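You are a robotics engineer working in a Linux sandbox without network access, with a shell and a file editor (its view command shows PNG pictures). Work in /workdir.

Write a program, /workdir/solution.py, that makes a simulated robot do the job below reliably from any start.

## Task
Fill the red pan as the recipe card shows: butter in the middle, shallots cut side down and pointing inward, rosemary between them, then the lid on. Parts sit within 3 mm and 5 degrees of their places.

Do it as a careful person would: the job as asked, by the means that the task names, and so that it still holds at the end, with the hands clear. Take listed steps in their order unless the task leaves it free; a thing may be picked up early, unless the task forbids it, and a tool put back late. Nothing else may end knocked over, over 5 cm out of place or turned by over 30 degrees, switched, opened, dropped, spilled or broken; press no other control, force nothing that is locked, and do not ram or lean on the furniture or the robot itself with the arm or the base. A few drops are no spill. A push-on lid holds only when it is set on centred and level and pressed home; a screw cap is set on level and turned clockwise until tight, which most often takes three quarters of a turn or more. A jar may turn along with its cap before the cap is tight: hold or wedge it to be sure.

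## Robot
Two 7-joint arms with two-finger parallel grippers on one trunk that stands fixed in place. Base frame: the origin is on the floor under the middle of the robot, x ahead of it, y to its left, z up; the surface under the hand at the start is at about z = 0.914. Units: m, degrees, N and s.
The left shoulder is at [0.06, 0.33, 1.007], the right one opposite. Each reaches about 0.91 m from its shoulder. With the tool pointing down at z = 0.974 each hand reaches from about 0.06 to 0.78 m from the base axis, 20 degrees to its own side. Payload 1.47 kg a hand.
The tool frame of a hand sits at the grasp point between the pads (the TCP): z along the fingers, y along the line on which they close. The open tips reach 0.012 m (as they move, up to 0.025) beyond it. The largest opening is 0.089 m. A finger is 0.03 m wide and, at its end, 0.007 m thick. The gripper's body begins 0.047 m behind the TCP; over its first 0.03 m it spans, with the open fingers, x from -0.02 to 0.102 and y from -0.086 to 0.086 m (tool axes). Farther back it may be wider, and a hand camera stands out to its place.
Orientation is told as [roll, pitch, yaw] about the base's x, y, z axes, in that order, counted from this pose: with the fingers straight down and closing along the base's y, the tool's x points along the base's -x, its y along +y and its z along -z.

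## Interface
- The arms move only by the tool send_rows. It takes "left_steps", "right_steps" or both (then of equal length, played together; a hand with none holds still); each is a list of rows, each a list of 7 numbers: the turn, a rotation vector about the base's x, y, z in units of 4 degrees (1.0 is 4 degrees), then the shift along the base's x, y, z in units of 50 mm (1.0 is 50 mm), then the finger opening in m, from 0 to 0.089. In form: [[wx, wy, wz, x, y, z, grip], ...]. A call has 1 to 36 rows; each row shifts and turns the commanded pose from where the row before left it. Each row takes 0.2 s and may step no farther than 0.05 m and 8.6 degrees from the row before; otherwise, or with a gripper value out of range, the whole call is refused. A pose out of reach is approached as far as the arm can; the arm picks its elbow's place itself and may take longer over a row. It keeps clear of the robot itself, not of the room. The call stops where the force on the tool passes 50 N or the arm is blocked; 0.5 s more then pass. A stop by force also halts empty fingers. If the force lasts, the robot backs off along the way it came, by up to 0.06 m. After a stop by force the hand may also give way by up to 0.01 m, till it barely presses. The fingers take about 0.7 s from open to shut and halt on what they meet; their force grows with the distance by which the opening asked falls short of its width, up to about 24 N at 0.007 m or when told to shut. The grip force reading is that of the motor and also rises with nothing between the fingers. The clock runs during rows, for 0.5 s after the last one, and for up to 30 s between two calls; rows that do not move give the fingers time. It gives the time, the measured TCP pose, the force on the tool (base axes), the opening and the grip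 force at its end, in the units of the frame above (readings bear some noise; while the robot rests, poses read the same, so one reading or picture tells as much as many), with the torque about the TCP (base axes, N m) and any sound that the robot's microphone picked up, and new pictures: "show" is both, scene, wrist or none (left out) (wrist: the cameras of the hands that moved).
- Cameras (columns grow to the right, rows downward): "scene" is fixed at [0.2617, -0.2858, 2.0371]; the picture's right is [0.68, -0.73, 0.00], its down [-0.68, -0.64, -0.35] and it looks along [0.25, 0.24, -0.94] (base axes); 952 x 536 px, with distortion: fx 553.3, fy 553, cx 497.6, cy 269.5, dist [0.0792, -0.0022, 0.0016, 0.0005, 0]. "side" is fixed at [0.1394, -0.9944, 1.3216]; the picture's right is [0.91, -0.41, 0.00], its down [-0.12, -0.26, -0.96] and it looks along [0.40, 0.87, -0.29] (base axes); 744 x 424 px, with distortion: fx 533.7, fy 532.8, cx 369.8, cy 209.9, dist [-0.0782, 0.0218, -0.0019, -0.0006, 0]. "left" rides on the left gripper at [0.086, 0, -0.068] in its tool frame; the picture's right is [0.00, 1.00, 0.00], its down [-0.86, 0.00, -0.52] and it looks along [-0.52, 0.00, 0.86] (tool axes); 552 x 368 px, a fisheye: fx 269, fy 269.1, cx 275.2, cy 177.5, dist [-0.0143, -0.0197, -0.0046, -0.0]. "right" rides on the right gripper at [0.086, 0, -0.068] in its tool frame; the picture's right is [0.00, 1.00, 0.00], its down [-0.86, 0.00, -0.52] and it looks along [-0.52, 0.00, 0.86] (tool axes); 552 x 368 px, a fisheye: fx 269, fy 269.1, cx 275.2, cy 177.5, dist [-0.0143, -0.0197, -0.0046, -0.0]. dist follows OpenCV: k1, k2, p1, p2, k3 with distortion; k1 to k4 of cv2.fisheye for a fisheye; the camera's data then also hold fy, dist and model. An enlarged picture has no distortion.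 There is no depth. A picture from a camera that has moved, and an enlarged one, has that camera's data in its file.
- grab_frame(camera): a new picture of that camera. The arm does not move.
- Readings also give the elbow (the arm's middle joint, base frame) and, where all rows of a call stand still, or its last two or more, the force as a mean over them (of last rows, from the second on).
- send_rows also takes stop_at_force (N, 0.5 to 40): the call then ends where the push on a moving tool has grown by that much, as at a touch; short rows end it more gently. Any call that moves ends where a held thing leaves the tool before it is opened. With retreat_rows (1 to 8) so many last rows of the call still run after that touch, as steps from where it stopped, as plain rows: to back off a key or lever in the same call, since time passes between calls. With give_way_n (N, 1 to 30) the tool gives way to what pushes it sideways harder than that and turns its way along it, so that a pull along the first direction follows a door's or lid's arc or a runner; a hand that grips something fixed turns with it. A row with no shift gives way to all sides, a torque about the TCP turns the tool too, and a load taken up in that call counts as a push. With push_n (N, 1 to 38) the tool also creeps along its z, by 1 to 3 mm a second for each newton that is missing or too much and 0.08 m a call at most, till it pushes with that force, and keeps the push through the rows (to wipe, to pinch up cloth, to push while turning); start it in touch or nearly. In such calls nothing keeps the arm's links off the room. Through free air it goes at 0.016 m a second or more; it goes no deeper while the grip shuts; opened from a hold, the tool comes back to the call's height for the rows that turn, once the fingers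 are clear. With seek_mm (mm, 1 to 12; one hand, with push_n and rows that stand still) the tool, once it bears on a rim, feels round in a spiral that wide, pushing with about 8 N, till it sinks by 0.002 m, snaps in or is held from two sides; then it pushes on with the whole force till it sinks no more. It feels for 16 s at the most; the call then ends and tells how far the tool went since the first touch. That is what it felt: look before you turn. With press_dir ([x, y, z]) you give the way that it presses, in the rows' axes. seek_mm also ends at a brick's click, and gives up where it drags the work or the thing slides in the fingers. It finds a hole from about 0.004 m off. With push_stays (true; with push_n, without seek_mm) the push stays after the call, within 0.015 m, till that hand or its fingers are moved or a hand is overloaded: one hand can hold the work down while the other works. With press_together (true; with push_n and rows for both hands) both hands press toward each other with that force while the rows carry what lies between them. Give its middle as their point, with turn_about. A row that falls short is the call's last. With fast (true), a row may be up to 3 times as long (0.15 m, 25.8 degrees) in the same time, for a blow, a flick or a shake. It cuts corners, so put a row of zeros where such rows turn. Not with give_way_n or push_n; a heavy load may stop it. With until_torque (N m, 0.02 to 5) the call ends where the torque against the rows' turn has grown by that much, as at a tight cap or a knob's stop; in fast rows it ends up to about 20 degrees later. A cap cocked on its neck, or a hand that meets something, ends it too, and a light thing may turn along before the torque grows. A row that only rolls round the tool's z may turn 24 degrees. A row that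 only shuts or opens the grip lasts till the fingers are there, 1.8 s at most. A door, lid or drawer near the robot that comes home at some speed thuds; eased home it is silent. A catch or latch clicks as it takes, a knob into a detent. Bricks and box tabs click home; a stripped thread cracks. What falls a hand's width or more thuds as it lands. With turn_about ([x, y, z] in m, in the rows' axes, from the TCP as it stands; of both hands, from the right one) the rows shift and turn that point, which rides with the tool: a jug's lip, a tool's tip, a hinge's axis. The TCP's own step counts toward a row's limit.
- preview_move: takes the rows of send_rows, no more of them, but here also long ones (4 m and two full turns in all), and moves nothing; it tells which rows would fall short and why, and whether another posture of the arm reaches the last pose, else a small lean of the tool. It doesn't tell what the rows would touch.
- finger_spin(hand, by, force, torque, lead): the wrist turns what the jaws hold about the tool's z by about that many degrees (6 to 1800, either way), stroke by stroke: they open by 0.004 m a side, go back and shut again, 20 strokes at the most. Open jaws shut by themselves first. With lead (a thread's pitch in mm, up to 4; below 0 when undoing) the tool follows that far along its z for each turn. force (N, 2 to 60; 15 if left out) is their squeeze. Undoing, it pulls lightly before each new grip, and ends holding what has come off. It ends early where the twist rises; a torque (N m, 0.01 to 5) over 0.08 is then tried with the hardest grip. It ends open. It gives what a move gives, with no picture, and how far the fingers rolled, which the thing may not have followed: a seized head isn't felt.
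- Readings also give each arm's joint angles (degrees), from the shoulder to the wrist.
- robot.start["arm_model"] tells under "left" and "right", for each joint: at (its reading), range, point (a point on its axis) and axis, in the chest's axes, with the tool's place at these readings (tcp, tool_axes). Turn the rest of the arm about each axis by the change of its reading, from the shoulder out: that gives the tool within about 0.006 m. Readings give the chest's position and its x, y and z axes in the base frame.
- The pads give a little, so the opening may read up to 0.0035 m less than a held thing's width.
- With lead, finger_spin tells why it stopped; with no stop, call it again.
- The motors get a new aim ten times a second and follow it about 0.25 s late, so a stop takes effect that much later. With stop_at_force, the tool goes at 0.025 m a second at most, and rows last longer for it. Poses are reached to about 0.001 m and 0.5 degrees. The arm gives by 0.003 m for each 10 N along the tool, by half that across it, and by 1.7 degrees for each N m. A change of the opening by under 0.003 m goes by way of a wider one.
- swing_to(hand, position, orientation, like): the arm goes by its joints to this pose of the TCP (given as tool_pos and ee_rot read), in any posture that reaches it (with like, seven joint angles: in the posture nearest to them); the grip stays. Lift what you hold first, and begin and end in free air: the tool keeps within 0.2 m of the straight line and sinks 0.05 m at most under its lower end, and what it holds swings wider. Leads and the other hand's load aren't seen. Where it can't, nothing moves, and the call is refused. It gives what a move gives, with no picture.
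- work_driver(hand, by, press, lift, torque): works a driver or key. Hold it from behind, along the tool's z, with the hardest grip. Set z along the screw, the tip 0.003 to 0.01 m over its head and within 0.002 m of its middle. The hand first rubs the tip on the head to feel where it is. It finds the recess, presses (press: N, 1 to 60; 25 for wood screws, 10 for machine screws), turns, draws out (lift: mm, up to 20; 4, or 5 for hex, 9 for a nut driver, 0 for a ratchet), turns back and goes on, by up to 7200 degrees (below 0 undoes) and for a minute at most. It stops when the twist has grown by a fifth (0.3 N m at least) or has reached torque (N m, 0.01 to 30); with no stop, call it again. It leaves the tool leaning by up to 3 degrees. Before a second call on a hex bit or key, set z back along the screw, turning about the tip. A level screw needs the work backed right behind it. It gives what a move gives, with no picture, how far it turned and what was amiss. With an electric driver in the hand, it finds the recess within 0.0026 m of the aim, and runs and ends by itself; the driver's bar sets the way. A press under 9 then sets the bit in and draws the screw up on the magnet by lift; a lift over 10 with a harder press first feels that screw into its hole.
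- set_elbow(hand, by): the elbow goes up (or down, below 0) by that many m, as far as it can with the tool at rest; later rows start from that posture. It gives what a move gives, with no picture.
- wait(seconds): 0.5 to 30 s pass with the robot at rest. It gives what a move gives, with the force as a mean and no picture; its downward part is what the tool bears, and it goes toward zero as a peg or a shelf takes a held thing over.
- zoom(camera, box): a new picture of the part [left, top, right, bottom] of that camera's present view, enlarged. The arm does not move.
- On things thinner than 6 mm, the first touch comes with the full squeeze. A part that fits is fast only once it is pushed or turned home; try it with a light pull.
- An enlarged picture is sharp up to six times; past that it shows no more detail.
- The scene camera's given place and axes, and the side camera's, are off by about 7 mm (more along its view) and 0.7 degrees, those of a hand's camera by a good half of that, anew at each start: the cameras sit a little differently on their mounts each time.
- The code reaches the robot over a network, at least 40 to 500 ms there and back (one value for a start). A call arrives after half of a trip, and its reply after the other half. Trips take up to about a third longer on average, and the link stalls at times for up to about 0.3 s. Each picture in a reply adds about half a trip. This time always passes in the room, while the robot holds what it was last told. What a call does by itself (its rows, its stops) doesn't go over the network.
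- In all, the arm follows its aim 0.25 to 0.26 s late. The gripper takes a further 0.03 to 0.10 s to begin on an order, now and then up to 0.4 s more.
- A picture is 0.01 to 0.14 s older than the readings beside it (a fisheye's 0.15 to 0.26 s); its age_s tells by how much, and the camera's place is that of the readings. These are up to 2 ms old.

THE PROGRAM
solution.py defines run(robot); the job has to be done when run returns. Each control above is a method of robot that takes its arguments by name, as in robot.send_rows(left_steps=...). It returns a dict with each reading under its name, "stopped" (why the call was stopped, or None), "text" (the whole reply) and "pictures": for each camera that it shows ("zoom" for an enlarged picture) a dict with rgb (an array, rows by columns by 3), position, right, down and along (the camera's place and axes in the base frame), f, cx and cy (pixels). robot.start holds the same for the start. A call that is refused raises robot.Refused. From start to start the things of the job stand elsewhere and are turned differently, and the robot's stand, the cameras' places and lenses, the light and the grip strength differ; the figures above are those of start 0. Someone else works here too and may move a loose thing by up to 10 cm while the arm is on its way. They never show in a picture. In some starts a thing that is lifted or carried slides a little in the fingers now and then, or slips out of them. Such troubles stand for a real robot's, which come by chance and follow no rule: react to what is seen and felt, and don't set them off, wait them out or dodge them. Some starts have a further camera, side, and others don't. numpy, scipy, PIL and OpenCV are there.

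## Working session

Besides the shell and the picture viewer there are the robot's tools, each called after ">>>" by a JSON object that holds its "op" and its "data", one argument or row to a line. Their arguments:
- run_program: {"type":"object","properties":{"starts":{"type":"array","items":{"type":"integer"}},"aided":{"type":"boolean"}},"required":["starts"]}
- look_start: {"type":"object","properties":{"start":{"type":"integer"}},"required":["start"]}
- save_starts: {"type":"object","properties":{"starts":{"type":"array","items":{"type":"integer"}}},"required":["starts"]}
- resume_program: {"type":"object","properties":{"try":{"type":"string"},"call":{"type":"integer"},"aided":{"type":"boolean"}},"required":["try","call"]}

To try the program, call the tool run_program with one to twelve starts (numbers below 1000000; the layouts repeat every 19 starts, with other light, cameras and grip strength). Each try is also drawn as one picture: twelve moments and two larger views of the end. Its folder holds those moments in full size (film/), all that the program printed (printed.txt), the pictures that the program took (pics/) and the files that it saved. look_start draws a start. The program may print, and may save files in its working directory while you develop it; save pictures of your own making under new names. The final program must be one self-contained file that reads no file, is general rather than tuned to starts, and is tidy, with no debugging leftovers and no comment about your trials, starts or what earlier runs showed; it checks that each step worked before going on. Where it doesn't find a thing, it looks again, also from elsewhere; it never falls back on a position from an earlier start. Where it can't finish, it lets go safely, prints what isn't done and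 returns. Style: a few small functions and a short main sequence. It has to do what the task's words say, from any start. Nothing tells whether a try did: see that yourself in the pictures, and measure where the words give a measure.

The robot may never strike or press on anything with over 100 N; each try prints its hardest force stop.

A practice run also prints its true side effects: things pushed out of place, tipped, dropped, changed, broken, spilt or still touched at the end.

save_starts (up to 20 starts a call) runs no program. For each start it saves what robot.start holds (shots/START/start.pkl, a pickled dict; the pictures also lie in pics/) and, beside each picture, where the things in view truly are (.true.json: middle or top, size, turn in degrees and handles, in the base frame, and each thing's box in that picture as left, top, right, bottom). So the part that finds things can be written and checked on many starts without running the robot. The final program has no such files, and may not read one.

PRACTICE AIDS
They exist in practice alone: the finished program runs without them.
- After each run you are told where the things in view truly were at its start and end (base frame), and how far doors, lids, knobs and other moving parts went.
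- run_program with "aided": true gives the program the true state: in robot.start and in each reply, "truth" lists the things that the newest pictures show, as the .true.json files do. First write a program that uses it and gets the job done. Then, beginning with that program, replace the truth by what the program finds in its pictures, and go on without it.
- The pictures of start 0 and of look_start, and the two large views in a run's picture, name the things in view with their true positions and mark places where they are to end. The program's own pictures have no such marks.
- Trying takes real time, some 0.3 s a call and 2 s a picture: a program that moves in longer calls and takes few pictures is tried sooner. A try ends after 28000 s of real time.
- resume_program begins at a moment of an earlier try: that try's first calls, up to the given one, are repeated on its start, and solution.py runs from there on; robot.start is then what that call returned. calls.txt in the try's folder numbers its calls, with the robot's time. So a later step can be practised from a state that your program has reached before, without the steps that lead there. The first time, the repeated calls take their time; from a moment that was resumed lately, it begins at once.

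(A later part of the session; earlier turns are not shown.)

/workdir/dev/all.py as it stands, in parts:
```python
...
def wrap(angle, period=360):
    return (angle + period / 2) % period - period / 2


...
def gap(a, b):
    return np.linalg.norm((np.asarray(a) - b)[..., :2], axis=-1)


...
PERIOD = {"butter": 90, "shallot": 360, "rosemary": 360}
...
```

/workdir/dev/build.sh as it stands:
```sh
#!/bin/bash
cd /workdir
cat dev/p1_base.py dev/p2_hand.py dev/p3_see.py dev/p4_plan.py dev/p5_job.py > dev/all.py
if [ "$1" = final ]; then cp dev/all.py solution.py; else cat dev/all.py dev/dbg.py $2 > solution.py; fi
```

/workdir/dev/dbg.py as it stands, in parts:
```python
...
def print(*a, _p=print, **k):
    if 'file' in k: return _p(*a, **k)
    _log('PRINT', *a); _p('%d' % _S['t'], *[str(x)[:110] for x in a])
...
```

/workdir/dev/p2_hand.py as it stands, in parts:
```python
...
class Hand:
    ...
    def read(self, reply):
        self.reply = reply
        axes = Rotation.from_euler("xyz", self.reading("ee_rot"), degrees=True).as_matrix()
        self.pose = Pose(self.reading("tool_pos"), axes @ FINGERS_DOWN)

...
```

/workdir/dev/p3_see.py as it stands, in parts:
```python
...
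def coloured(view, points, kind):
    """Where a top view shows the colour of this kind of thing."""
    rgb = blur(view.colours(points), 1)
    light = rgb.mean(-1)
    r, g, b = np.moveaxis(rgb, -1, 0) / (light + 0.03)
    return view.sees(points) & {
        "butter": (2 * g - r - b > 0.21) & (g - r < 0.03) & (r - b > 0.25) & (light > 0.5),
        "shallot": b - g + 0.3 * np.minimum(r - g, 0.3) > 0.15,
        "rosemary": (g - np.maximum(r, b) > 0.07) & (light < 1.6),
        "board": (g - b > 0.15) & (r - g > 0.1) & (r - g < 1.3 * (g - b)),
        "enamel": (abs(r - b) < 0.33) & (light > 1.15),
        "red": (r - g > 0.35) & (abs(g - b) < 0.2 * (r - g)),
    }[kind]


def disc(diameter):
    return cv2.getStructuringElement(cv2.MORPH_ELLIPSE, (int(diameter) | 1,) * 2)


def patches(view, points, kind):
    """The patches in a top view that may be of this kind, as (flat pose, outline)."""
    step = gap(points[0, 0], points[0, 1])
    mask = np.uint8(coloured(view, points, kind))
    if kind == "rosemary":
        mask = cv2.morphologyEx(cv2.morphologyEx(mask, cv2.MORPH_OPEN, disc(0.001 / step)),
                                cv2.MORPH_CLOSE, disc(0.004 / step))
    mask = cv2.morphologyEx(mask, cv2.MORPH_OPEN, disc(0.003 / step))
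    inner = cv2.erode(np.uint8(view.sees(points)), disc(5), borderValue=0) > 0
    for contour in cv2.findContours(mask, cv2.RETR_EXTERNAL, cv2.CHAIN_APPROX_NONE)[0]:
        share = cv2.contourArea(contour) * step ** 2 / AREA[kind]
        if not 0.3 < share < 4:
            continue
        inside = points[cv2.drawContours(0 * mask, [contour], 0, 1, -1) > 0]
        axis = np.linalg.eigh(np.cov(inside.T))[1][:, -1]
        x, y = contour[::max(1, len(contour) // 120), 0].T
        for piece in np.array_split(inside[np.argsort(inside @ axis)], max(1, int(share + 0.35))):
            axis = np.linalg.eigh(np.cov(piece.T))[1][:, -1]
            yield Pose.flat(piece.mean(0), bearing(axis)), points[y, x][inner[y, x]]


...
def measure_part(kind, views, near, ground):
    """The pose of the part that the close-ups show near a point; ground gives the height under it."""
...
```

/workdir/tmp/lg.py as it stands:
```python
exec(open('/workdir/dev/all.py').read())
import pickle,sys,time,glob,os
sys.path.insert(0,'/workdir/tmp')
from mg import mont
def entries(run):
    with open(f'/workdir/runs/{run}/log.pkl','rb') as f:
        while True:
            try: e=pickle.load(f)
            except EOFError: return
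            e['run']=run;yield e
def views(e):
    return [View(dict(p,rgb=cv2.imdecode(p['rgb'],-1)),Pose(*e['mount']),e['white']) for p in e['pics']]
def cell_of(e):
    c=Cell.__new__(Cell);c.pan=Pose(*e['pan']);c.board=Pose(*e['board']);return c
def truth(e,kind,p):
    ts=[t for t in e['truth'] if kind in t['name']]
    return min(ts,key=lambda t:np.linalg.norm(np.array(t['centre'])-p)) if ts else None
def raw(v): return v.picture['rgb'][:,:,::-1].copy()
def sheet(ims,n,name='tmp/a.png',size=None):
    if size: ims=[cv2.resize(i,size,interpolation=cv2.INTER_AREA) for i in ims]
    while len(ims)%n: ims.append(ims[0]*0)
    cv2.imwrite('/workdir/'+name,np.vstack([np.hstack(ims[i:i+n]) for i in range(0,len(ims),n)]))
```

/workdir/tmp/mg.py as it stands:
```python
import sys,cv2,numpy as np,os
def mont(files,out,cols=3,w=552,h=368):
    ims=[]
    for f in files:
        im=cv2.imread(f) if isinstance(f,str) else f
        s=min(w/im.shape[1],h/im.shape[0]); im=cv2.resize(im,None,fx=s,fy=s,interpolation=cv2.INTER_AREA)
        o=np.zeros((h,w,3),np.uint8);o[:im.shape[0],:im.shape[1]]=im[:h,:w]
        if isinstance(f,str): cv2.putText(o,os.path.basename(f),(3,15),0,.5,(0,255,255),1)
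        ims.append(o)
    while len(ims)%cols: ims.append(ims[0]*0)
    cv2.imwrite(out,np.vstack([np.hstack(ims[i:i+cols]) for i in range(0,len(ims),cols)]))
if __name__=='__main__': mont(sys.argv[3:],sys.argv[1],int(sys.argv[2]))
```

View /workdir/tmp/a.png

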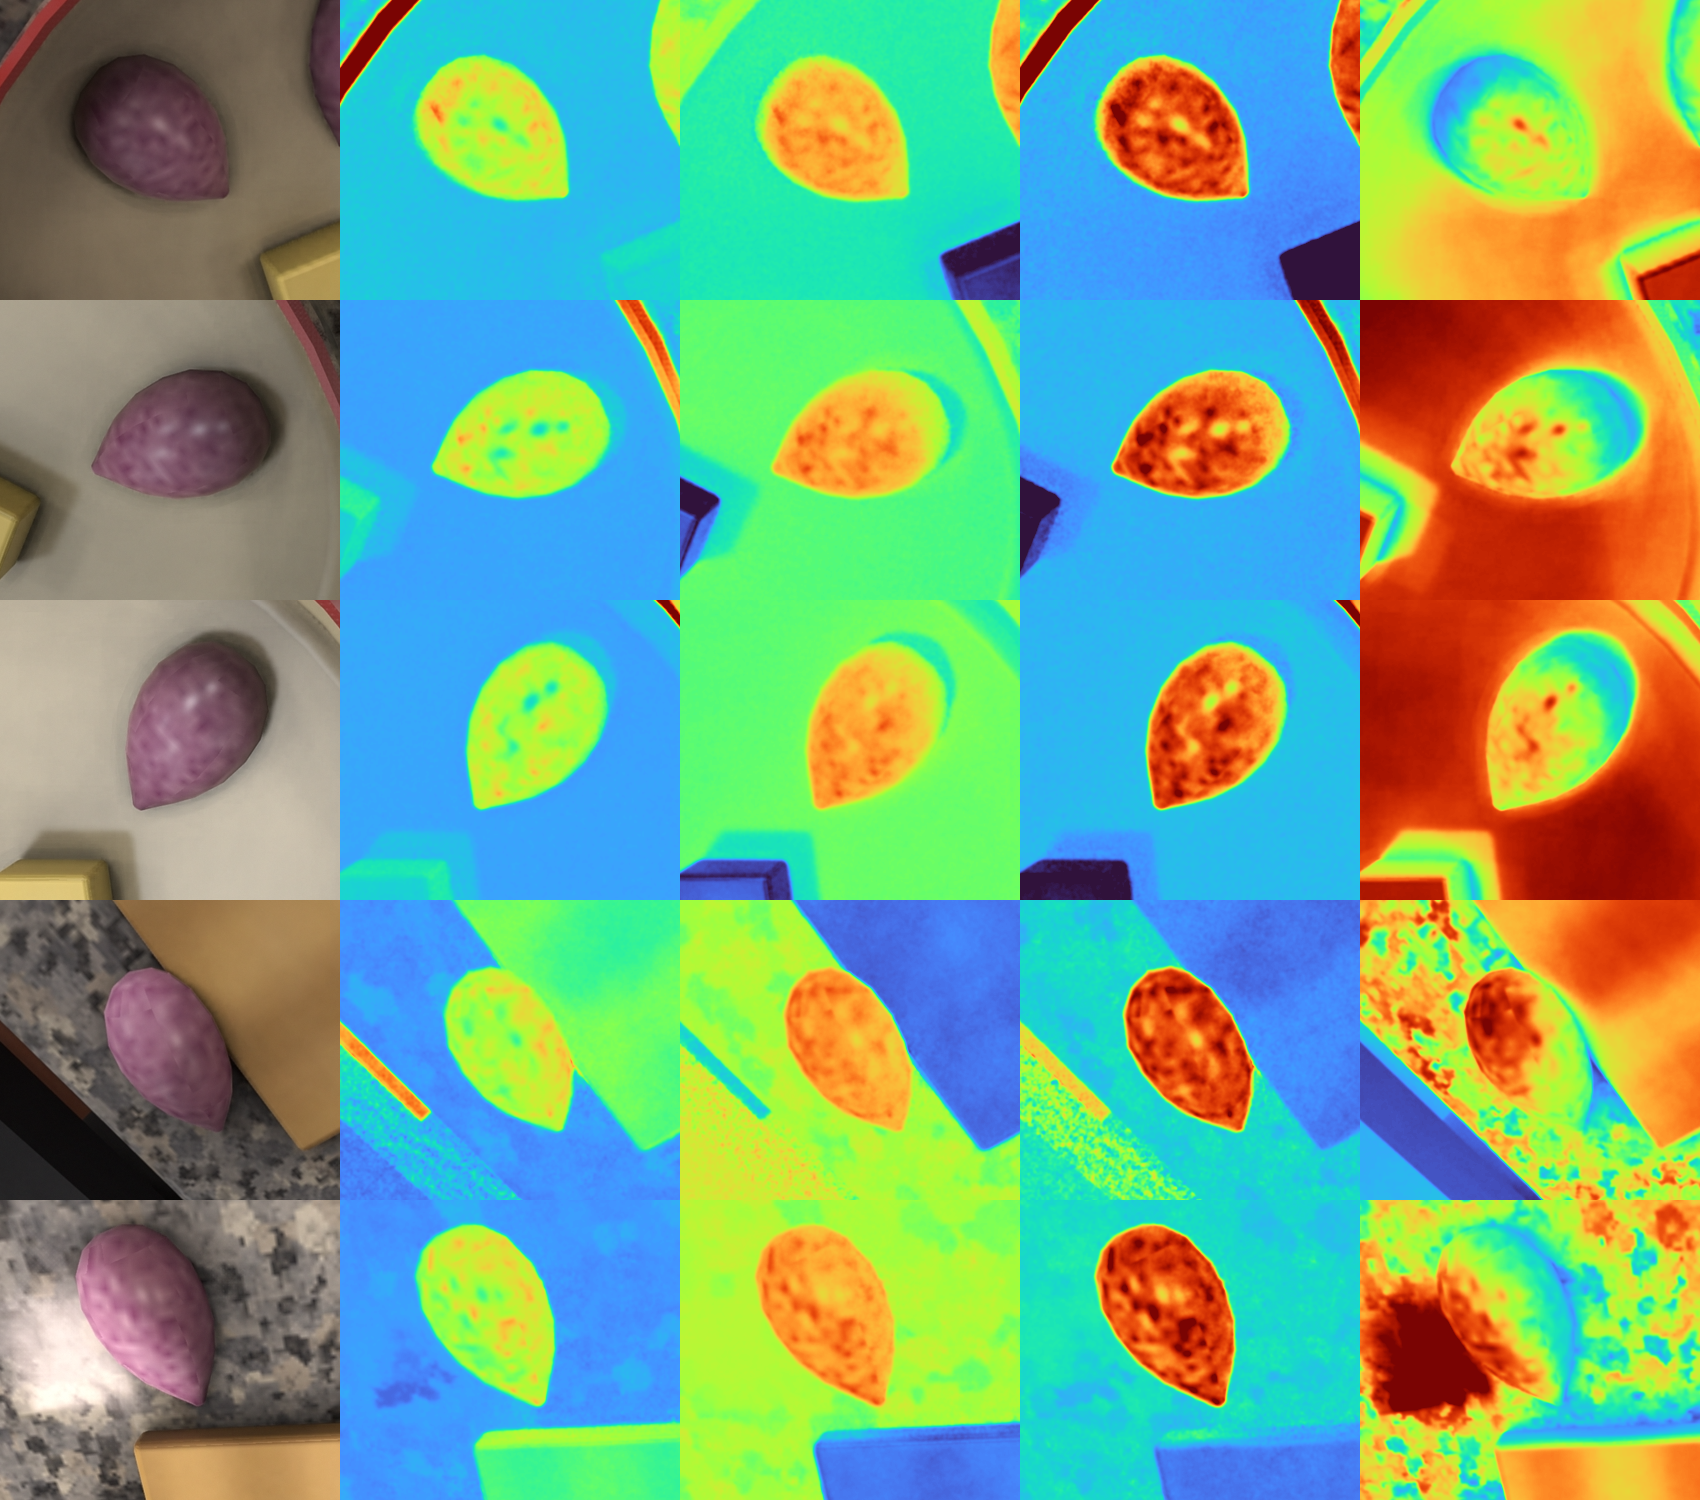

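```bash
cd /workdir; python3 - <<'E'
s=open('dev/p3_see.py').read()
s=s.replace('''        "rosemary": (g - np.max''','''        "shaded shallot": (r + b - 2 * g > 0.22) & (r - g < 0.8),
        "rosemary": (g - np.max''')
s=s.replace('''    mask = cv2.morphologyEx(mask, cv2.MORPH_OPEN, disc(0.003 / step))
''','''    mask = cv2.morphologyEx(mask, cv2.MORPH_OPEN, disc(0.003 / step))
    if kind == "shallot":
        mask = cv2.dilate(mask, disc(0.016 / step)) & coloured(view, points, "shaded shallot")
        mask = cv2.morphologyEx(mask, cv2.MORPH_OPEN, disc(0.003 / step))
''')
open('dev/p3_see.py','w').write(s)
E
dev/build.sh
cat > tmp/f3.py <<'E'
exec(open('/workdir/tmp/lg.py').read())
K=sys.argv[1].split(',');R=[]
for run in sys.argv[2:]:
    for e in entries(run):
        if e['tag']!='look' or e['kind'] not in K: continue
        vs=views(e);c=cell_of(e);k=e['kind'];t0=time.time()
        try: p=measure_part(k,vs[2:],e['point'],c.ground)
        except Trouble as x: print(run,e['n'],k,x);continue
        t=truth(e,k,p.p)
        if not t: continue
        d=(p.p-t['centre'])*1000;dy=wrap(p.yaw-t['yaw'],PERIOD[k]);pan=gap(p.p,c.pan.p)<.12
        R.append((pan,*d,dy))
        if np.hypot(*d[:2])>1.5 or abs(dy)>1.6 or (abs(p.tilt-t['tilt'])>3 and k!='rosemary') or abs(d[2])>1.6: print(run,e['n'],k,'pan' if pan else '',np.round(d,1),'yaw %.1f tilt %.0f/%d %.1fs'%(dy,p.tilt,t['tilt'],time.time()-t0))
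R=np.array(R)
for m in(0,1):
    x=R[R[:,0]==m,1:]
    if len(x): print(m,len(x),np.round(x.mean(0),2),np.round(x.std(0),2))
E
(OMP_NUM_THREADS=1 python3 tmp/f3.py shallot 010_start0 010_start1 > tmp/A.txt &  OMP_NUM_THREADS=1 python3 tmp/f3.py shallot 010_start6 010_start7 > tmp/B.txt; wait); cat tmp/A.txt tmp/B.txt
```

```text
010_start0 77 shallot  [1.7 0.5 1.3] yaw 1.2 tilt 19/23 2.5s
010_start0 378 shallot  [1.3 1.  0.8] yaw -2.2 tilt 15/17 2.2s
010_start0 416 shallot  [ 1.9 -0.3  1.2] yaw -0.5 tilt 15/14 2.1s
010_start0 526 shallot  [2.9 0.1 0.9] yaw -0.4 tilt 19/14 2.6s
010_start0 563 shallot  [3.  0.4 1.2] yaw -1.2 tilt 19/14 2.1s
0 19 [ 0.76  0.09  0.65 -0.32] [0.93 0.41 0.27 0.69]
1 22 [0.41 0.11 0.5  0.18] [0.39 0.31 0.   0.37]
010_start7 71 shallot  [ 1.1 -0.8  2.2] yaw -0.6 tilt 12/0 2.5s
010_start7 218 shallot  [1.6 3.4 1.5] yaw 0.8 tilt 20/0 3.0s
010_start7 404 shallot the pictures of the shallot do not agree
010_start7 510 shallot the pictures of the shallot do not agree
010_start7 616 shallot the pictures of the shallot do not agree
0 21 [ 0.36  0.11  0.64 -0.05] [0.45 0.85 0.41 0.48]
1 27 [-0.1   0.45  0.5   0.15] [0.34 0.38 0.   0.31]
```

```bash
cd /workdir; sed -n '/CARRY Rs~ lean 3\/8/,/PRINT/p' runs/010_start1/log.txt | cut -c1-200; grep -E "inspect|CARRY|OFF|PRINT|NUDGE|nudged" runs/010_start7/log.txt | cut -c1-200 | head -30; grep -h SOUND runs/010*/log.txt | head; grep -h preview runs/010*/log.txt | grep -v "other arm" | cut -c1-250 | head
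```

```text
 702.3 #376 CARRY Rs~ lean 3/8 twist -44/-43 spin 30 pitch 0 roll 8 at [-0.1, 1.8, -3.7] w 37/49 goal [0.4744, 0.0512, 0.9355] 150.2
 722.3 #387   took right p[0.476, -0.3413, 0.9463] tw-44 lean3 j7 42 w35.4 g8.6 F[1.4, -1.0, 1.1] d[-0.5, 0.1, 0.5] r[-0.0, 0.0, 0.2]
 723.5 #388   stopped send_rows stopped in row 3 (right hand): the held thing left the tool; the commanded pose is now the measured one
 726.7 #390 PRINT shallot: stopped in row 3 (right hand): the held thing left the tool; the commanded pose is now the measured one; looking again
 128.6 #36 inspect butter [0.5266, 0.1564, 0.9345] -111.8 tilt 0 err [-0.4, 0.4, 0.5] yaw 0.2 tilt 0/0
 128.6 #37 CARRY Rb> lean 10/10 twist 22/-3 spin 0 pitch 10 roll 0 at [-0.8, 0.0, -4.4] w 28/40 goal [0.731, -0.1626, 0.9275] -169.3
 183.6 #63 inspect butter [0.731, -0.162, 0.9275] -79.5 tilt 0 err [0.0, 0.0, 0.5] yaw -0.5 tilt 0/0
 183.6 #63   OFF butter 0.20 [-0.6, 0.1, 0.0] -0.2
 201.4 #71 inspect shallot [0.6652, 0.15, 0.925] 32.2 tilt 13 err [1.2, -1.0, 2.0] yaw -0.8 tilt 13/0
 201.4 #72 CARRY Ls~ lean 6/8 twist 49/-52 spin 0 pitch 0 roll 8 at [-6.0, 0.7, -4.0] w 33/45 goal [0.5019, 0.0675, 0.9355] -81.6
 259.2 #98 inspect shallot [0.5026, 0.0693, 0.9355] -81.5 tilt 0 err [0.6, 0.3, 0.5] yaw -0.5 tilt 0/0
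 259.2 #99 CARRY Rs> lean 20/20 twist 56/56 spin 0 pitch 20 roll 0 at [-12.3, 0.0, -2.9] w 33/45 goal [0.7482, -0.0985, 0.9285] -105.0
 309.3 #123 inspect shallot [0.7489, -0.1005, 0.9285] -103.9 tilt 0 err [-0.1, -0.5, 0.5] yaw 1.1 tilt 0/0
 309.3 #123   OFF shallot 0.72 [1.8, 1.2, 0.0] 1.1
 309.3 #124 CARRY Rs! lean 20/20 twist 58/57 spin 0 pitch 20 roll 0 at [-6.0, -0.0, -2.9] w 33/45 goal [0.7482, -0.0985, 0.9285] -105.0
 353.3 #148 inspect shallot [0.7482, -0.0979, 0.9285] -106.1 tilt 0 err [0.2, 0.1, 0.5] yaw 0.9 tilt 0/0
 353.3 #148   OFF shallot 0.22 [-0.5, -0.2, 0.0] -1.1
 369.9 #156 inspect shallot [0.5827, 0.1232, 0.9355] 40.5 tilt 0 err [-0.3, 0.2, 0.5] yaw -0.5 tilt 0/0
 369.9 #159 CARRY Ls~ lean 0/0 twist 63/-0 spin 0 pitch 0 roll 0 at [-6.0, -0.0, -8.0] w 33/45 goal [0.5019, 0.0675, 0.9355] -30.9
 427.4 #187 inspect shallot [0.5025, 0.0671, 0.9355] -30.4 tilt 0 err [0.5, 0.1, 0.5] yaw 0.6 tilt 0/0
 427.4 #188 CARRY Rs> lean 0/0 twist -73/-73 spin 0 pitch 0 roll 0 at [-6.0, 0.0, -8.0] w 33/45 goal [0.6916, -0.1091, 0.9285] -53.6
 477.7 #212 inspect shallot [0.6918, -0.1104, 0.9285] -53.7 tilt 0 err [0.8, -0.4, 0.5] yaw 0.3 tilt 0/0
 477.7 #212   OFF shallot 0.41 [1.1, -0.6, 0.0] -0.1
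 488.0 #218 inspect shallot [0.4615, 0.1981, 0.9357] 139.4 tilt 20 err [1.5, 3.1, 0.7] yaw 0.4 tilt 20/0
 488.0 #226 CARRY Ls~ lean 22/10 twist -25/35 spin 0 pitch -10 roll -0 at [13.7, 0.0, -5.4] w 32/44 goal [0.5019, 0.0675, 0.9355] -176.5
 551.3 #255 inspect shallot [0.5023, 0.0668, 0.9355] -176.8 tilt 0 err [0.3, 0.8, 0.5] yaw 0.2 tilt 0/0
 551.3 #256 CARRY Rs> lean 20/20 twist -38/-38 spin 0 pitch 20 roll 0 at [-12.3, 0.0, -2.9] w 33/45 goal [0.7897, -0.1936, 0.9285] 152.1
 602.5 #282 inspect shallot [0.7903, -0.1894, 0.9246] 149.9 tilt 32 err [1.3, 4.6, -3.4] yaw -2.1 tilt 32/0
 602.5 #282   OFF shallot 6.49 [1.5, -4.0, -3.9] -2.2
 602.5 #282 PRINT shallot: there is no way to move the shallot; looking again
 706.6 #312 inspect shallot [0.7919, -0.1893, 0.9255] 149.9 tilt 41 err [2.9, 4.7, -2.5] yaw -2.1 tilt 41/0
 706.6 #312   OFF shallot 8.17 [0.3, -5.0, -3.0] -2.2
 706.6 #312 PRINT shallot: there is no way to move the shallot; looking again
 808.9 #342 inspect shallot [0.7859, -0.1964, 0.9241] 153.3 tilt 35 err [-3.1, -2.4, -3.9] yaw 1.3 tilt 35/0
```

```bash
cd /workdir; ls; ls dev tmp runs; wc -l dev/*.py; cat dev/build.sh
```

```text
dev
pics
runs
shots
solution.py
start0
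tmp
dev:
all.py
build.sh
dbg.py
p1_base.py
p2_hand.py
p3_see.py
p4_plan.py
p5_job.py

runs:
002_start0
003_start7
004_start0
005_start0
006_start13
007_start20
007_start21
007_start7
008_start1
008_start12
008_start14
008_start16
008_start2
008_start26
008_start30
008_start4
008_start8
008_start9
009_start0
009_start1
009_start6
009_start7
010_start0
010_start1
010_start6
010_start7

tmp:
A.txt
B.txt
a.png
a1.py
a2.py
a3.py
a4.py
a5.py
a6.py
a7.py
a8.py
a9.py
b.png
b1.py
b2.py
b3.py
c.png
c1.py
c2.py
c3.py
c4.py
c5.py
c6.py
cal0.py
cal1.py
card.png
cardall.py
cards.png
collect.py
d1.py
d2.py
d3.py
e1.py
e2.py
explib.py
f1.py
f2.py
f3.py
fake.py
lay.png
lay.py
ld.py
lg.py
m0.png
m12.png
m16.png
m4.png
m8.png
mg.py
mont.py
mountA1.pkl
mountA12.pkl
mountA14.pkl
mountA16.pkl
mountA2.pkl
mountA26.pkl
mountA30.pkl
mountA4.pkl
mountA8.pkl
mountA9.pkl
r6.png
r7.png
r8.png
ra.png
rect.py
  1178 dev/all.py
    80 dev/dbg.py
   223 dev/p1_base.py
   176 dev/p2_hand.py
   295 dev/p3_see.py
   144 dev/p4_plan.py
   340 dev/p5_job.py
  2436 total
#!/bin/bash
cd /workdir
cat dev/p1_base.py dev/p2_hand.py dev/p3_see.py dev/p4_plan.py dev/p5_job.py > dev/all.py
if [ "$1" = final ]; then cp dev/all.py solution.py; else cat dev/all.py dev/dbg.py $2 > solution.py; fi
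```

```bash
cd /workdir; cat dev/p1_base.py dev/p2_hand.py
```

```text
"""Fills the pan as the recipe card shows and puts its lid on."""
import contextlib
import functools
import itertools

import cv2
import numpy as np
from scipy.optimize import approx_fprime, least_squares
from scipy.spatial.transform import Rotation

COUNTER = 0.914
UP = np.array([0.0, 0.0, 1.0])
FINGERS_DOWN = np.diag([-1.0, 1.0, -1.0])
CAMERA_IN_TOOL = np.array([0.0866, 0.0, -0.068])
WIDE_OPEN = 0.089
MAX_TWIST = 150
TRAVEL_HEIGHT = COUNTER + 0.11


class Trouble(Exception):
    """A step did not work out; the caller may look again and retry."""


# ---------------------------------------------------------------- geometry

def turn(vector):
    return Rotation.from_rotvec(vector, degrees=True).as_matrix()


def turn_of(matrix):
    return Rotation.from_matrix(matrix).as_rotvec(degrees=True)


def wrap(angle, period=360):
    return (angle + period / 2) % period - period / 2


def heading(degrees):
    a = np.radians(degrees)
    return np.stack([np.cos(a), np.sin(a), 0 * a], -1)


def bearing(vector):
    return np.degrees(np.arctan2(vector[..., 1], vector[..., 0]))


def gap(a, b):
    return np.linalg.norm((np.asarray(a) - b)[..., :2], axis=-1)


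def at_height(point, z):
    return np.array([point[0], point[1], z])


class Pose:
    """A rigid placement, or an array of them: position p and axes R (as columns)."""

    def __init__(self, p, R=np.eye(3)):
        self.p, self.R = np.array(p, float), R

    @classmethod
    def flat(cls, p, yaw):
        return cls(p, turn(yaw * UP))

    def __matmul__(self, other):
        return Pose(self.out(other.p), self.R @ other.R)

    def __getitem__(self, index):
        return Pose(self.p[index], self.R[index])

    def out(self, points):
        return points @ self.R.T + self.p

    def into(self, points):
        return (points - self.p) @ self.R

    def moved(self, shift):
        return Pose(self.p + shift, self.R)

    def backed(self, distance):
        return self.moved(-distance * self.R[:, 2])

    def nudged(self, step):
        """Shifted by step[:3] (mm) and turned by step[3:] (degrees)."""
        return Pose(self.p + step[:3] / 1000, turn(step[3:]) @ self.R)

    @property
    def yaw(self):
        return bearing(self.R[..., 0])

    @property
    def tilt(self):
        return np.degrees(np.arccos(np.clip(self.R[..., 2, 2], -1, 1)))


# ----------------------------------------------------------------- cameras

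class View:
    """A picture with its camera; mount and white correct its given place and colours."""

    def __init__(self, picture, mount=Pose([0, 0, 0]), white=1.0):
        axes = np.array([picture["right"], picture["down"], picture["along"]]).T
        self.picture, self.rgb = picture, np.ascontiguousarray(picture["rgb"] / white, np.float32)
        self.pose = Pose(picture["position"], turn(turn_of(axes))) @ mount
        self.focal = np.array([picture["f"], picture.get("fy", picture["f"])])
        self.model, self.k = picture.get("model"), picture.get("dist")
        self.centre = np.array([picture["cx"], picture["cy"]]) - (0.5 if self.model else 0)

    def fisheye_gain(self, angle):
        return np.polyval([*self.k[3::-1], 1], angle ** 2)

    def project(self, points):
        q = self.pose.into(points)
        if self.model == "fisheye":
            r = np.hypot(q[..., :1], q[..., 1:2]) + 1e-12
            angle = np.minimum(np.arctan2(r, q[..., 2:]), 1.3)
            xy = q[..., :2] / r * angle * self.fisheye_gain(angle)
        else:
            xy = q[..., :2] / np.maximum(q[..., 2:], 1e-3)
            if self.model:
                r2 = np.minimum((xy ** 2).sum(-1, keepdims=True), 1.5)
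                xy = xy * (1 + self.k[0] * r2 + self.k[1] * r2 ** 2)
        return xy * self.focal + self.centre

    def on_plane(self, pixels, z):
        """Where the rays of a hand camera's pixels meet the height z."""
        xy = (pixels - self.centre) / self.focal
        if self.model == "fisheye":
            angle = r = np.linalg.norm(xy, axis=-1, keepdims=True) + 1e-12
            for _ in range(6):
                angle = r / self.fisheye_gain(angle)
            xy = xy / r * np.tan(angle)
        rays = np.concatenate([xy, np.ones_like(xy[..., :1])], -1) @ self.pose.R.T
        return self.pose.p + rays * (z - self.pose.p[2]) / rays[..., 2:]

    def sees(self, points):
        pixels = self.project(points)
        inside = ((pixels > 2) & (pixels < np.array(self.rgb.shape[1::-1]) - 3)).all(-1)
        if self.model == "fisheye":
            x, y = np.moveaxis((pixels - self.centre) / self.focal, -1, 0)
            fingers = (y > 0.13) & (abs(x) > 0.28) | (y > 0.55)
            inside &= (np.hypot(x, y) < 0.95) & ~fingers
        return inside

    def colours(self, points):
        """The picture's colours at a two-dimensional array of points."""
        return sample(self.rgb, self.project(points))


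def sample(image, pixels):
    pixels = pixels.astype(np.float32)
    return cv2.remap(image, pixels[..., 0], pixels[..., 1], cv2.INTER_LINEAR,
                     borderMode=cv2.BORDER_REPLICATE)


def grid(pose, half, step):
    """Points on the xy plane of a pose, as the pixels of a top view."""
    xs, ys = (np.arange(-n, n + 1) * step for n in np.round(np.broadcast_to(half, 2) / step))
    return pose.out(np.stack(np.broadcast_arrays(xs[None], ys[:, None], 0.0), -1))


def blur(image, sigma):
    return cv2.GaussianBlur(image.astype(np.float32), (0, 0), sigma)


def speckles(view, points):
    """The fine pattern in a top view of the counter, and where it shows bare granite."""
    grey = view.colours(points).mean(-1)
    pattern = (blur(grey, 1) - blur(grey, 5)) / (blur(grey, 8) + 1)
    near = gap(points, view.pose.p) < 1.3 * (view.pose.p[2] - COUNTER)
    bare = view.sees(points) & near & (cv2.cornerMinEigenVal(pattern, 9) > 0.012 ** 2)
    bare = cv2.morphologyEx(np.uint8(bare), cv2.MORPH_CLOSE, np.ones((7, 7)))
    return pattern, cv2.erode(bare, np.ones((29, 29))) > 0


def match_counter(views, reach):
    """Pixel pairs that show the same speckle of the counter in two views."""
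    middle = np.mean([view.pose.p for view in views], 0)
    points = grid(Pose(at_height(middle, COUNTER)), 0.36, 0.001)
    maps, pairs, h = [speckles(view, points) for view in views], [], 12
    for i, j in itertools.combinations(range(len(views)), 2):
        (first, usable_i), (second, usable_j) = maps[i], maps[j]
        found = []
        for y, x in np.argwhere((usable_i & usable_j)[40:-40:10, 40:-40:10]) * 10 + 40:
            w = h + reach
            score = cv2.matchTemplate(second[y - w:y + w + 1, x - w:x + w + 1],
                                      first[y - h:y + h + 1, x - h:x + h + 1], cv2.TM_CCOEFF_NORMED)
            _, best, _, (u, v) = cv2.minMaxLoc(score)
            if best < 0.75 or not (0 < u < 2 * reach and 0 < v < 2 * reach):
                continue
            before, after = score[[v, v - 1], [u - 1, u]], score[[v, v + 1], [u + 1, u]]
            sharpness = 2 * best - before - after
            if sharpness.min() > 0.03:
                shift = np.array([u, v]) - reach + (after - before) / (2 * sharpness)
                found.append([points[y, x], points[y, x] + np.append(shift, 0) / 1000])
        if found:
            found = np.array(found)
            pairs.append((i, views[i].project(found[:, 0]), j, views[j].project(found[:, 1])))
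    return pairs


def solve_mount(pictures):
    """The correction of a hand camera's mount that makes its pictures agree, and the granite's colour."""
    def views_for(step):
        return [View(picture, Pose([0, 0, 0]).nudged(step)) for picture in pictures]

    def mismatch(step):
        views = views_for(step)
        return np.concatenate([(views[i].on_plane(a, COUNTER) - views[j].on_plane(b, COUNTER))[:, :2].ravel()
                               for i, a, j, b in pairs]) * 1000

    step = np.zeros(6)
    for reach, scales in ((26, (5, 1)), (4, (0.3,))):
        pairs = match_counter(views_for(step), reach)
        if len(pairs) < 3:
            raise Trouble("too little of the counter is in view to calibrate a hand camera")
        for scale in scales:
            step = least_squares(mismatch, step, loss="cauchy", f_scale=scale).x
    if (abs(mismatch(step)) < 0.5).sum() < 120:
        raise Trouble("a hand camera's pictures do not agree")
    views = views_for(step)
    granite = np.concatenate([sample(blur(views[i].rgb, 4), a[None])[0] for i, a, _, _ in pairs])
    return Pose([0, 0, 0]).nudged(step), np.median(granite, 0)


# -------------------------------------------------------------------- arms

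def tip_length(opening):
    """How far the fingertips reach beyond the TCP at this opening."""
    return np.sqrt(0.055 ** 2 - (opening / 2 - 0.009) ** 2) - 0.0295


class Hand:
    """One arm with its gripper and camera."""

    def __init__(self, robot, name):
        self.robot, self.name = robot, name
        self.side = 1 if name == "left" else -1
        self.shoulder = np.add(robot.start["chest position"], robot.start["arm_model"][name]["point"][1])
        self.mount, self.white, self.opening = Pose([0, 0, 0]), None, WIDE_OPEN
        self.read(robot.start)

    def read(self, reply):
        self.reply = reply
        axes = Rotation.from_euler("xyz", self.reading("ee_rot"), degrees=True).as_matrix()
        self.pose = Pose(self.reading("tool_pos"), axes @ FINGERS_DOWN)

    def reading(self, key):
        return np.array(self.reply[f"{self.name}_{key}"])

    def compose(self, p, twist, lean=0 * UP):
        """The tool at p, twisted from 'camera away from the shoulder', then leaned."""
        yaw = bearing(p - self.shoulder) + 180 + twist
        return Pose(p, turn(lean) @ turn(yaw * UP) @ FINGERS_DOWN)

    def twist(self, pose):
        x, z = pose.R[..., 0], pose.R[..., 2]
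        return wrap(bearing(x + z * x[..., 2:] / (1.000001 - z[..., 2:])) - bearing(pose.p - self.shoulder))

    def decompose(self, pose):
        axis = np.cross(-UP, pose.R[:, 2])
        return np.r_[pose.p, self.twist(pose), axis / (np.linalg.norm(axis) + 1e-12) * (180 - pose.tilt)]

    def leaning(self, p, lean, twist=0):
        """The tool at p with its fingers pointing away from the shoulder by this angle."""
        return self.compose(p, twist, lean * np.cross(heading(bearing(p - self.shoulder)), UP))

    def spare_reach(self, pose):
        """How far the elbow is from straight at this pose."""
        along = pose.R[..., 2]
        back = self.shoulder - (pose.p - 0.2467 * along)
        height = (back * along).sum(-1)
        return 0.638 - np.hypot(height, np.sqrt((back ** 2).sum(-1) - height ** 2) - 0.076)

    def within_reach(self, pose):
        """The pose, drawn toward the shoulder as far as need be."""
        inward = -heading(bearing(pose.p - self.shoulder))
        while self.spare_reach(pose) < 0 and gap(pose.p, self.shoulder) > 0.2:
            pose = pose.moved(0.004 * inward)
        return pose

    def strain(self, pose):
        """How awkward it is to work at a pose; infinite where the arm cannot."""
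        twist, lean = abs(self.twist(pose)), 180 - pose.tilt
        able = (self.spare_reach(pose.moved(0.025 * UP)) > 0) & (twist < MAX_TWIST) & (lean < 62)
        return np.where(able, 0.15 * lean + (lean / 18) ** 3 + 0.02 * twist + (twist / 125) ** 10, np.inf)

    def rows_through(self, poses, steps, swing=7.5):
        """Rows of at most these shifts and this turn that keep the wrist within its range."""
        here, last, rows = self.decompose(self.pose), self.pose, []
        joint = self.side * self.reading("joint angles")[6]
        here[3] = joint + wrap(here[3] - joint)
        for pose, step in zip(poses, np.broadcast_to(steps, len(poses))):
            there = self.decompose(pose)
            for count in itertools.count(int(np.linalg.norm(pose.p - last.p) / step) + 1):
                path = [self.compose(s[:3], s[3], s[4:]) for s in np.linspace(here, there, count + 1)[1:]]
                more = np.array([np.r_[turn_of(b.R @ a.R.T) / 4, (b.p - a.p) / 0.05, self.opening]
                                 for a, b in zip([last] + path, path)])
                if np.linalg.norm(more[:, :3], axis=1).max() * 4 < swing and abs(there - here)[3] / count < 90:
                    break
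            here, last, rows = there, pose, rows + more.tolist()
        return rows

    def can_follow(self, poses):
        rows = self.rows_through(poses, 0.3, 40)[:36]
        return "fall short" not in self.robot.preview_move(**{f"{self.name}_steps": rows})["text"]

    def send(self, rows, **options):
        """Play the rows; gives the reason if they were stopped."""
        for first in range(0, len(rows), 36):
            self.read(self.robot.send_rows(**{f"{self.name}_steps": rows[first:first + 36]}, **options))
            if self.reply["stopped"]:
                return self.reply["stopped"]

    def still(self, count):
        return [[0.0] * 6 + [float(self.opening)]] * count

    def move(self, *poses, step=0.04, rest=0):
        """Go through the poses, then stand still for so many rows."""
        stopped = self.send(self.rows_through(poses, step) + self.still(rest))
        if stopped:
            raise Trouble(stopped)
        if self.distance(poses[-1]) > 0.01:
            raise Trouble(f"the {self.name} hand fell short of its pose")

    def settle(self, pose):
        """Take up a pose close by exactly."""
        for _ in range(3):
            if self.distance(pose) < 0.0004 and np.linalg.norm(turn_of(pose.R @ self.pose.R.T)) < 0.4:
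                return
            self.move(pose, step=0.004, rest=1)

    def feel(self, pose, step, force=3):
        """Go slowly toward the pose; true if a touch ended the move."""
        return self.send(self.rows_through([pose], step) + self.still(1), stop_at_force=force)

    def distance(self, pose):
        return np.linalg.norm(self.pose.p - pose.p)

    def grip(self, opening, rest=2):
        self.opening = float(np.clip(opening, 0, WIDE_OPEN))
        self.send(self.still(1 + rest))

    def holding(self):
        return self.reading("grip_force") > 3 and self.reading("width") > 0.008

    def raised(self, pose, z):
        return self.within_reach(pose.moved(max(z - pose.p[2], 0) * UP))

    def let_go(self, opening, level=TRAVEL_HEIGHT):
        """Open the fingers, draw them back and rise."""
        self.grip(opening, rest=1)
        back = self.within_reach(self.pose.backed(0.025))
        self.move(back, self.raised(back, level), step=(0.008, 0.02))

    def park(self):
        rest = self.compose(self.shoulder + [0.27, 0.13 * self.side, 0.17], -self.side * 30)
        if self.distance(rest) > 0.02:
            self.move(rest)
            self.read(self.robot.set_elbow(hand=self.name, by=0.2))

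    def picture(self, reply, key):
        return dict(reply["pictures"][key], position=self.pose.out(CAMERA_IN_TOOL))

    def picture_from(self, pose):
        self.opening = WIDE_OPEN
        self.move(self.raised(pose, TRAVEL_HEIGHT - 0.01), rest=5)
        return self.picture(self.robot.grab_frame(camera=self.name), self.name)

    def sweep(self, middle):
        """Views of the counter around a point from five poses; the first sweep calibrates the camera."""
        stations = ((135, 0, 0.06, 0.246), (45, 0, -0.06, 0.196), (0, -0.1, 0, 0.246),
                    (-45, 0, 0.06, 0.196), (-135, 0, -0.06, 0.246))
        pictures = [self.picture_from(self.compose(at_height(middle, COUNTER) + shift, -self.side * twist))
                    for twist, *shift in stations]
        if self.white is None:
            self.mount, self.white = solve_mount(pictures)
        return [View(picture, self.mount, self.white) for picture in pictures]

    def viewpoint(self, point, sideways, twist):
        """The most upright pose in reach that has the point in front of the camera."""
        for lean in range(0, 46, 5):
            axes = self.leaning(point, lean, twist).R
            pose = Pose(point - axes @ [0.03, sideways, 0.10], axes)
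            if self.spare_reach(pose) > 0:
                break
        return pose

    def look(self, point, twist=0):
        """Whole and enlarged views of a point from two sides."""
        wholes, close_ups = [], []
        for sideways in (-0.05, 0.05):
            whole = View(self.picture_from(self.viewpoint(point, sideways, twist)), self.mount, self.white)
            half = whole.focal[0] * 0.06 / np.linalg.norm(point - whole.pose.p)
            middle = np.clip(whole.project(point), half, np.array(whole.rgb.shape[1::-1]) - half)
            zoomed = self.robot.zoom(camera=self.name, box=[int(v) for v in np.r_[middle - half, middle + half]])
            wholes.append(whole)
            close_ups.append(View(self.picture(zoomed, "zoom"), self.mount, self.white))
        return wholes, close_ups
```

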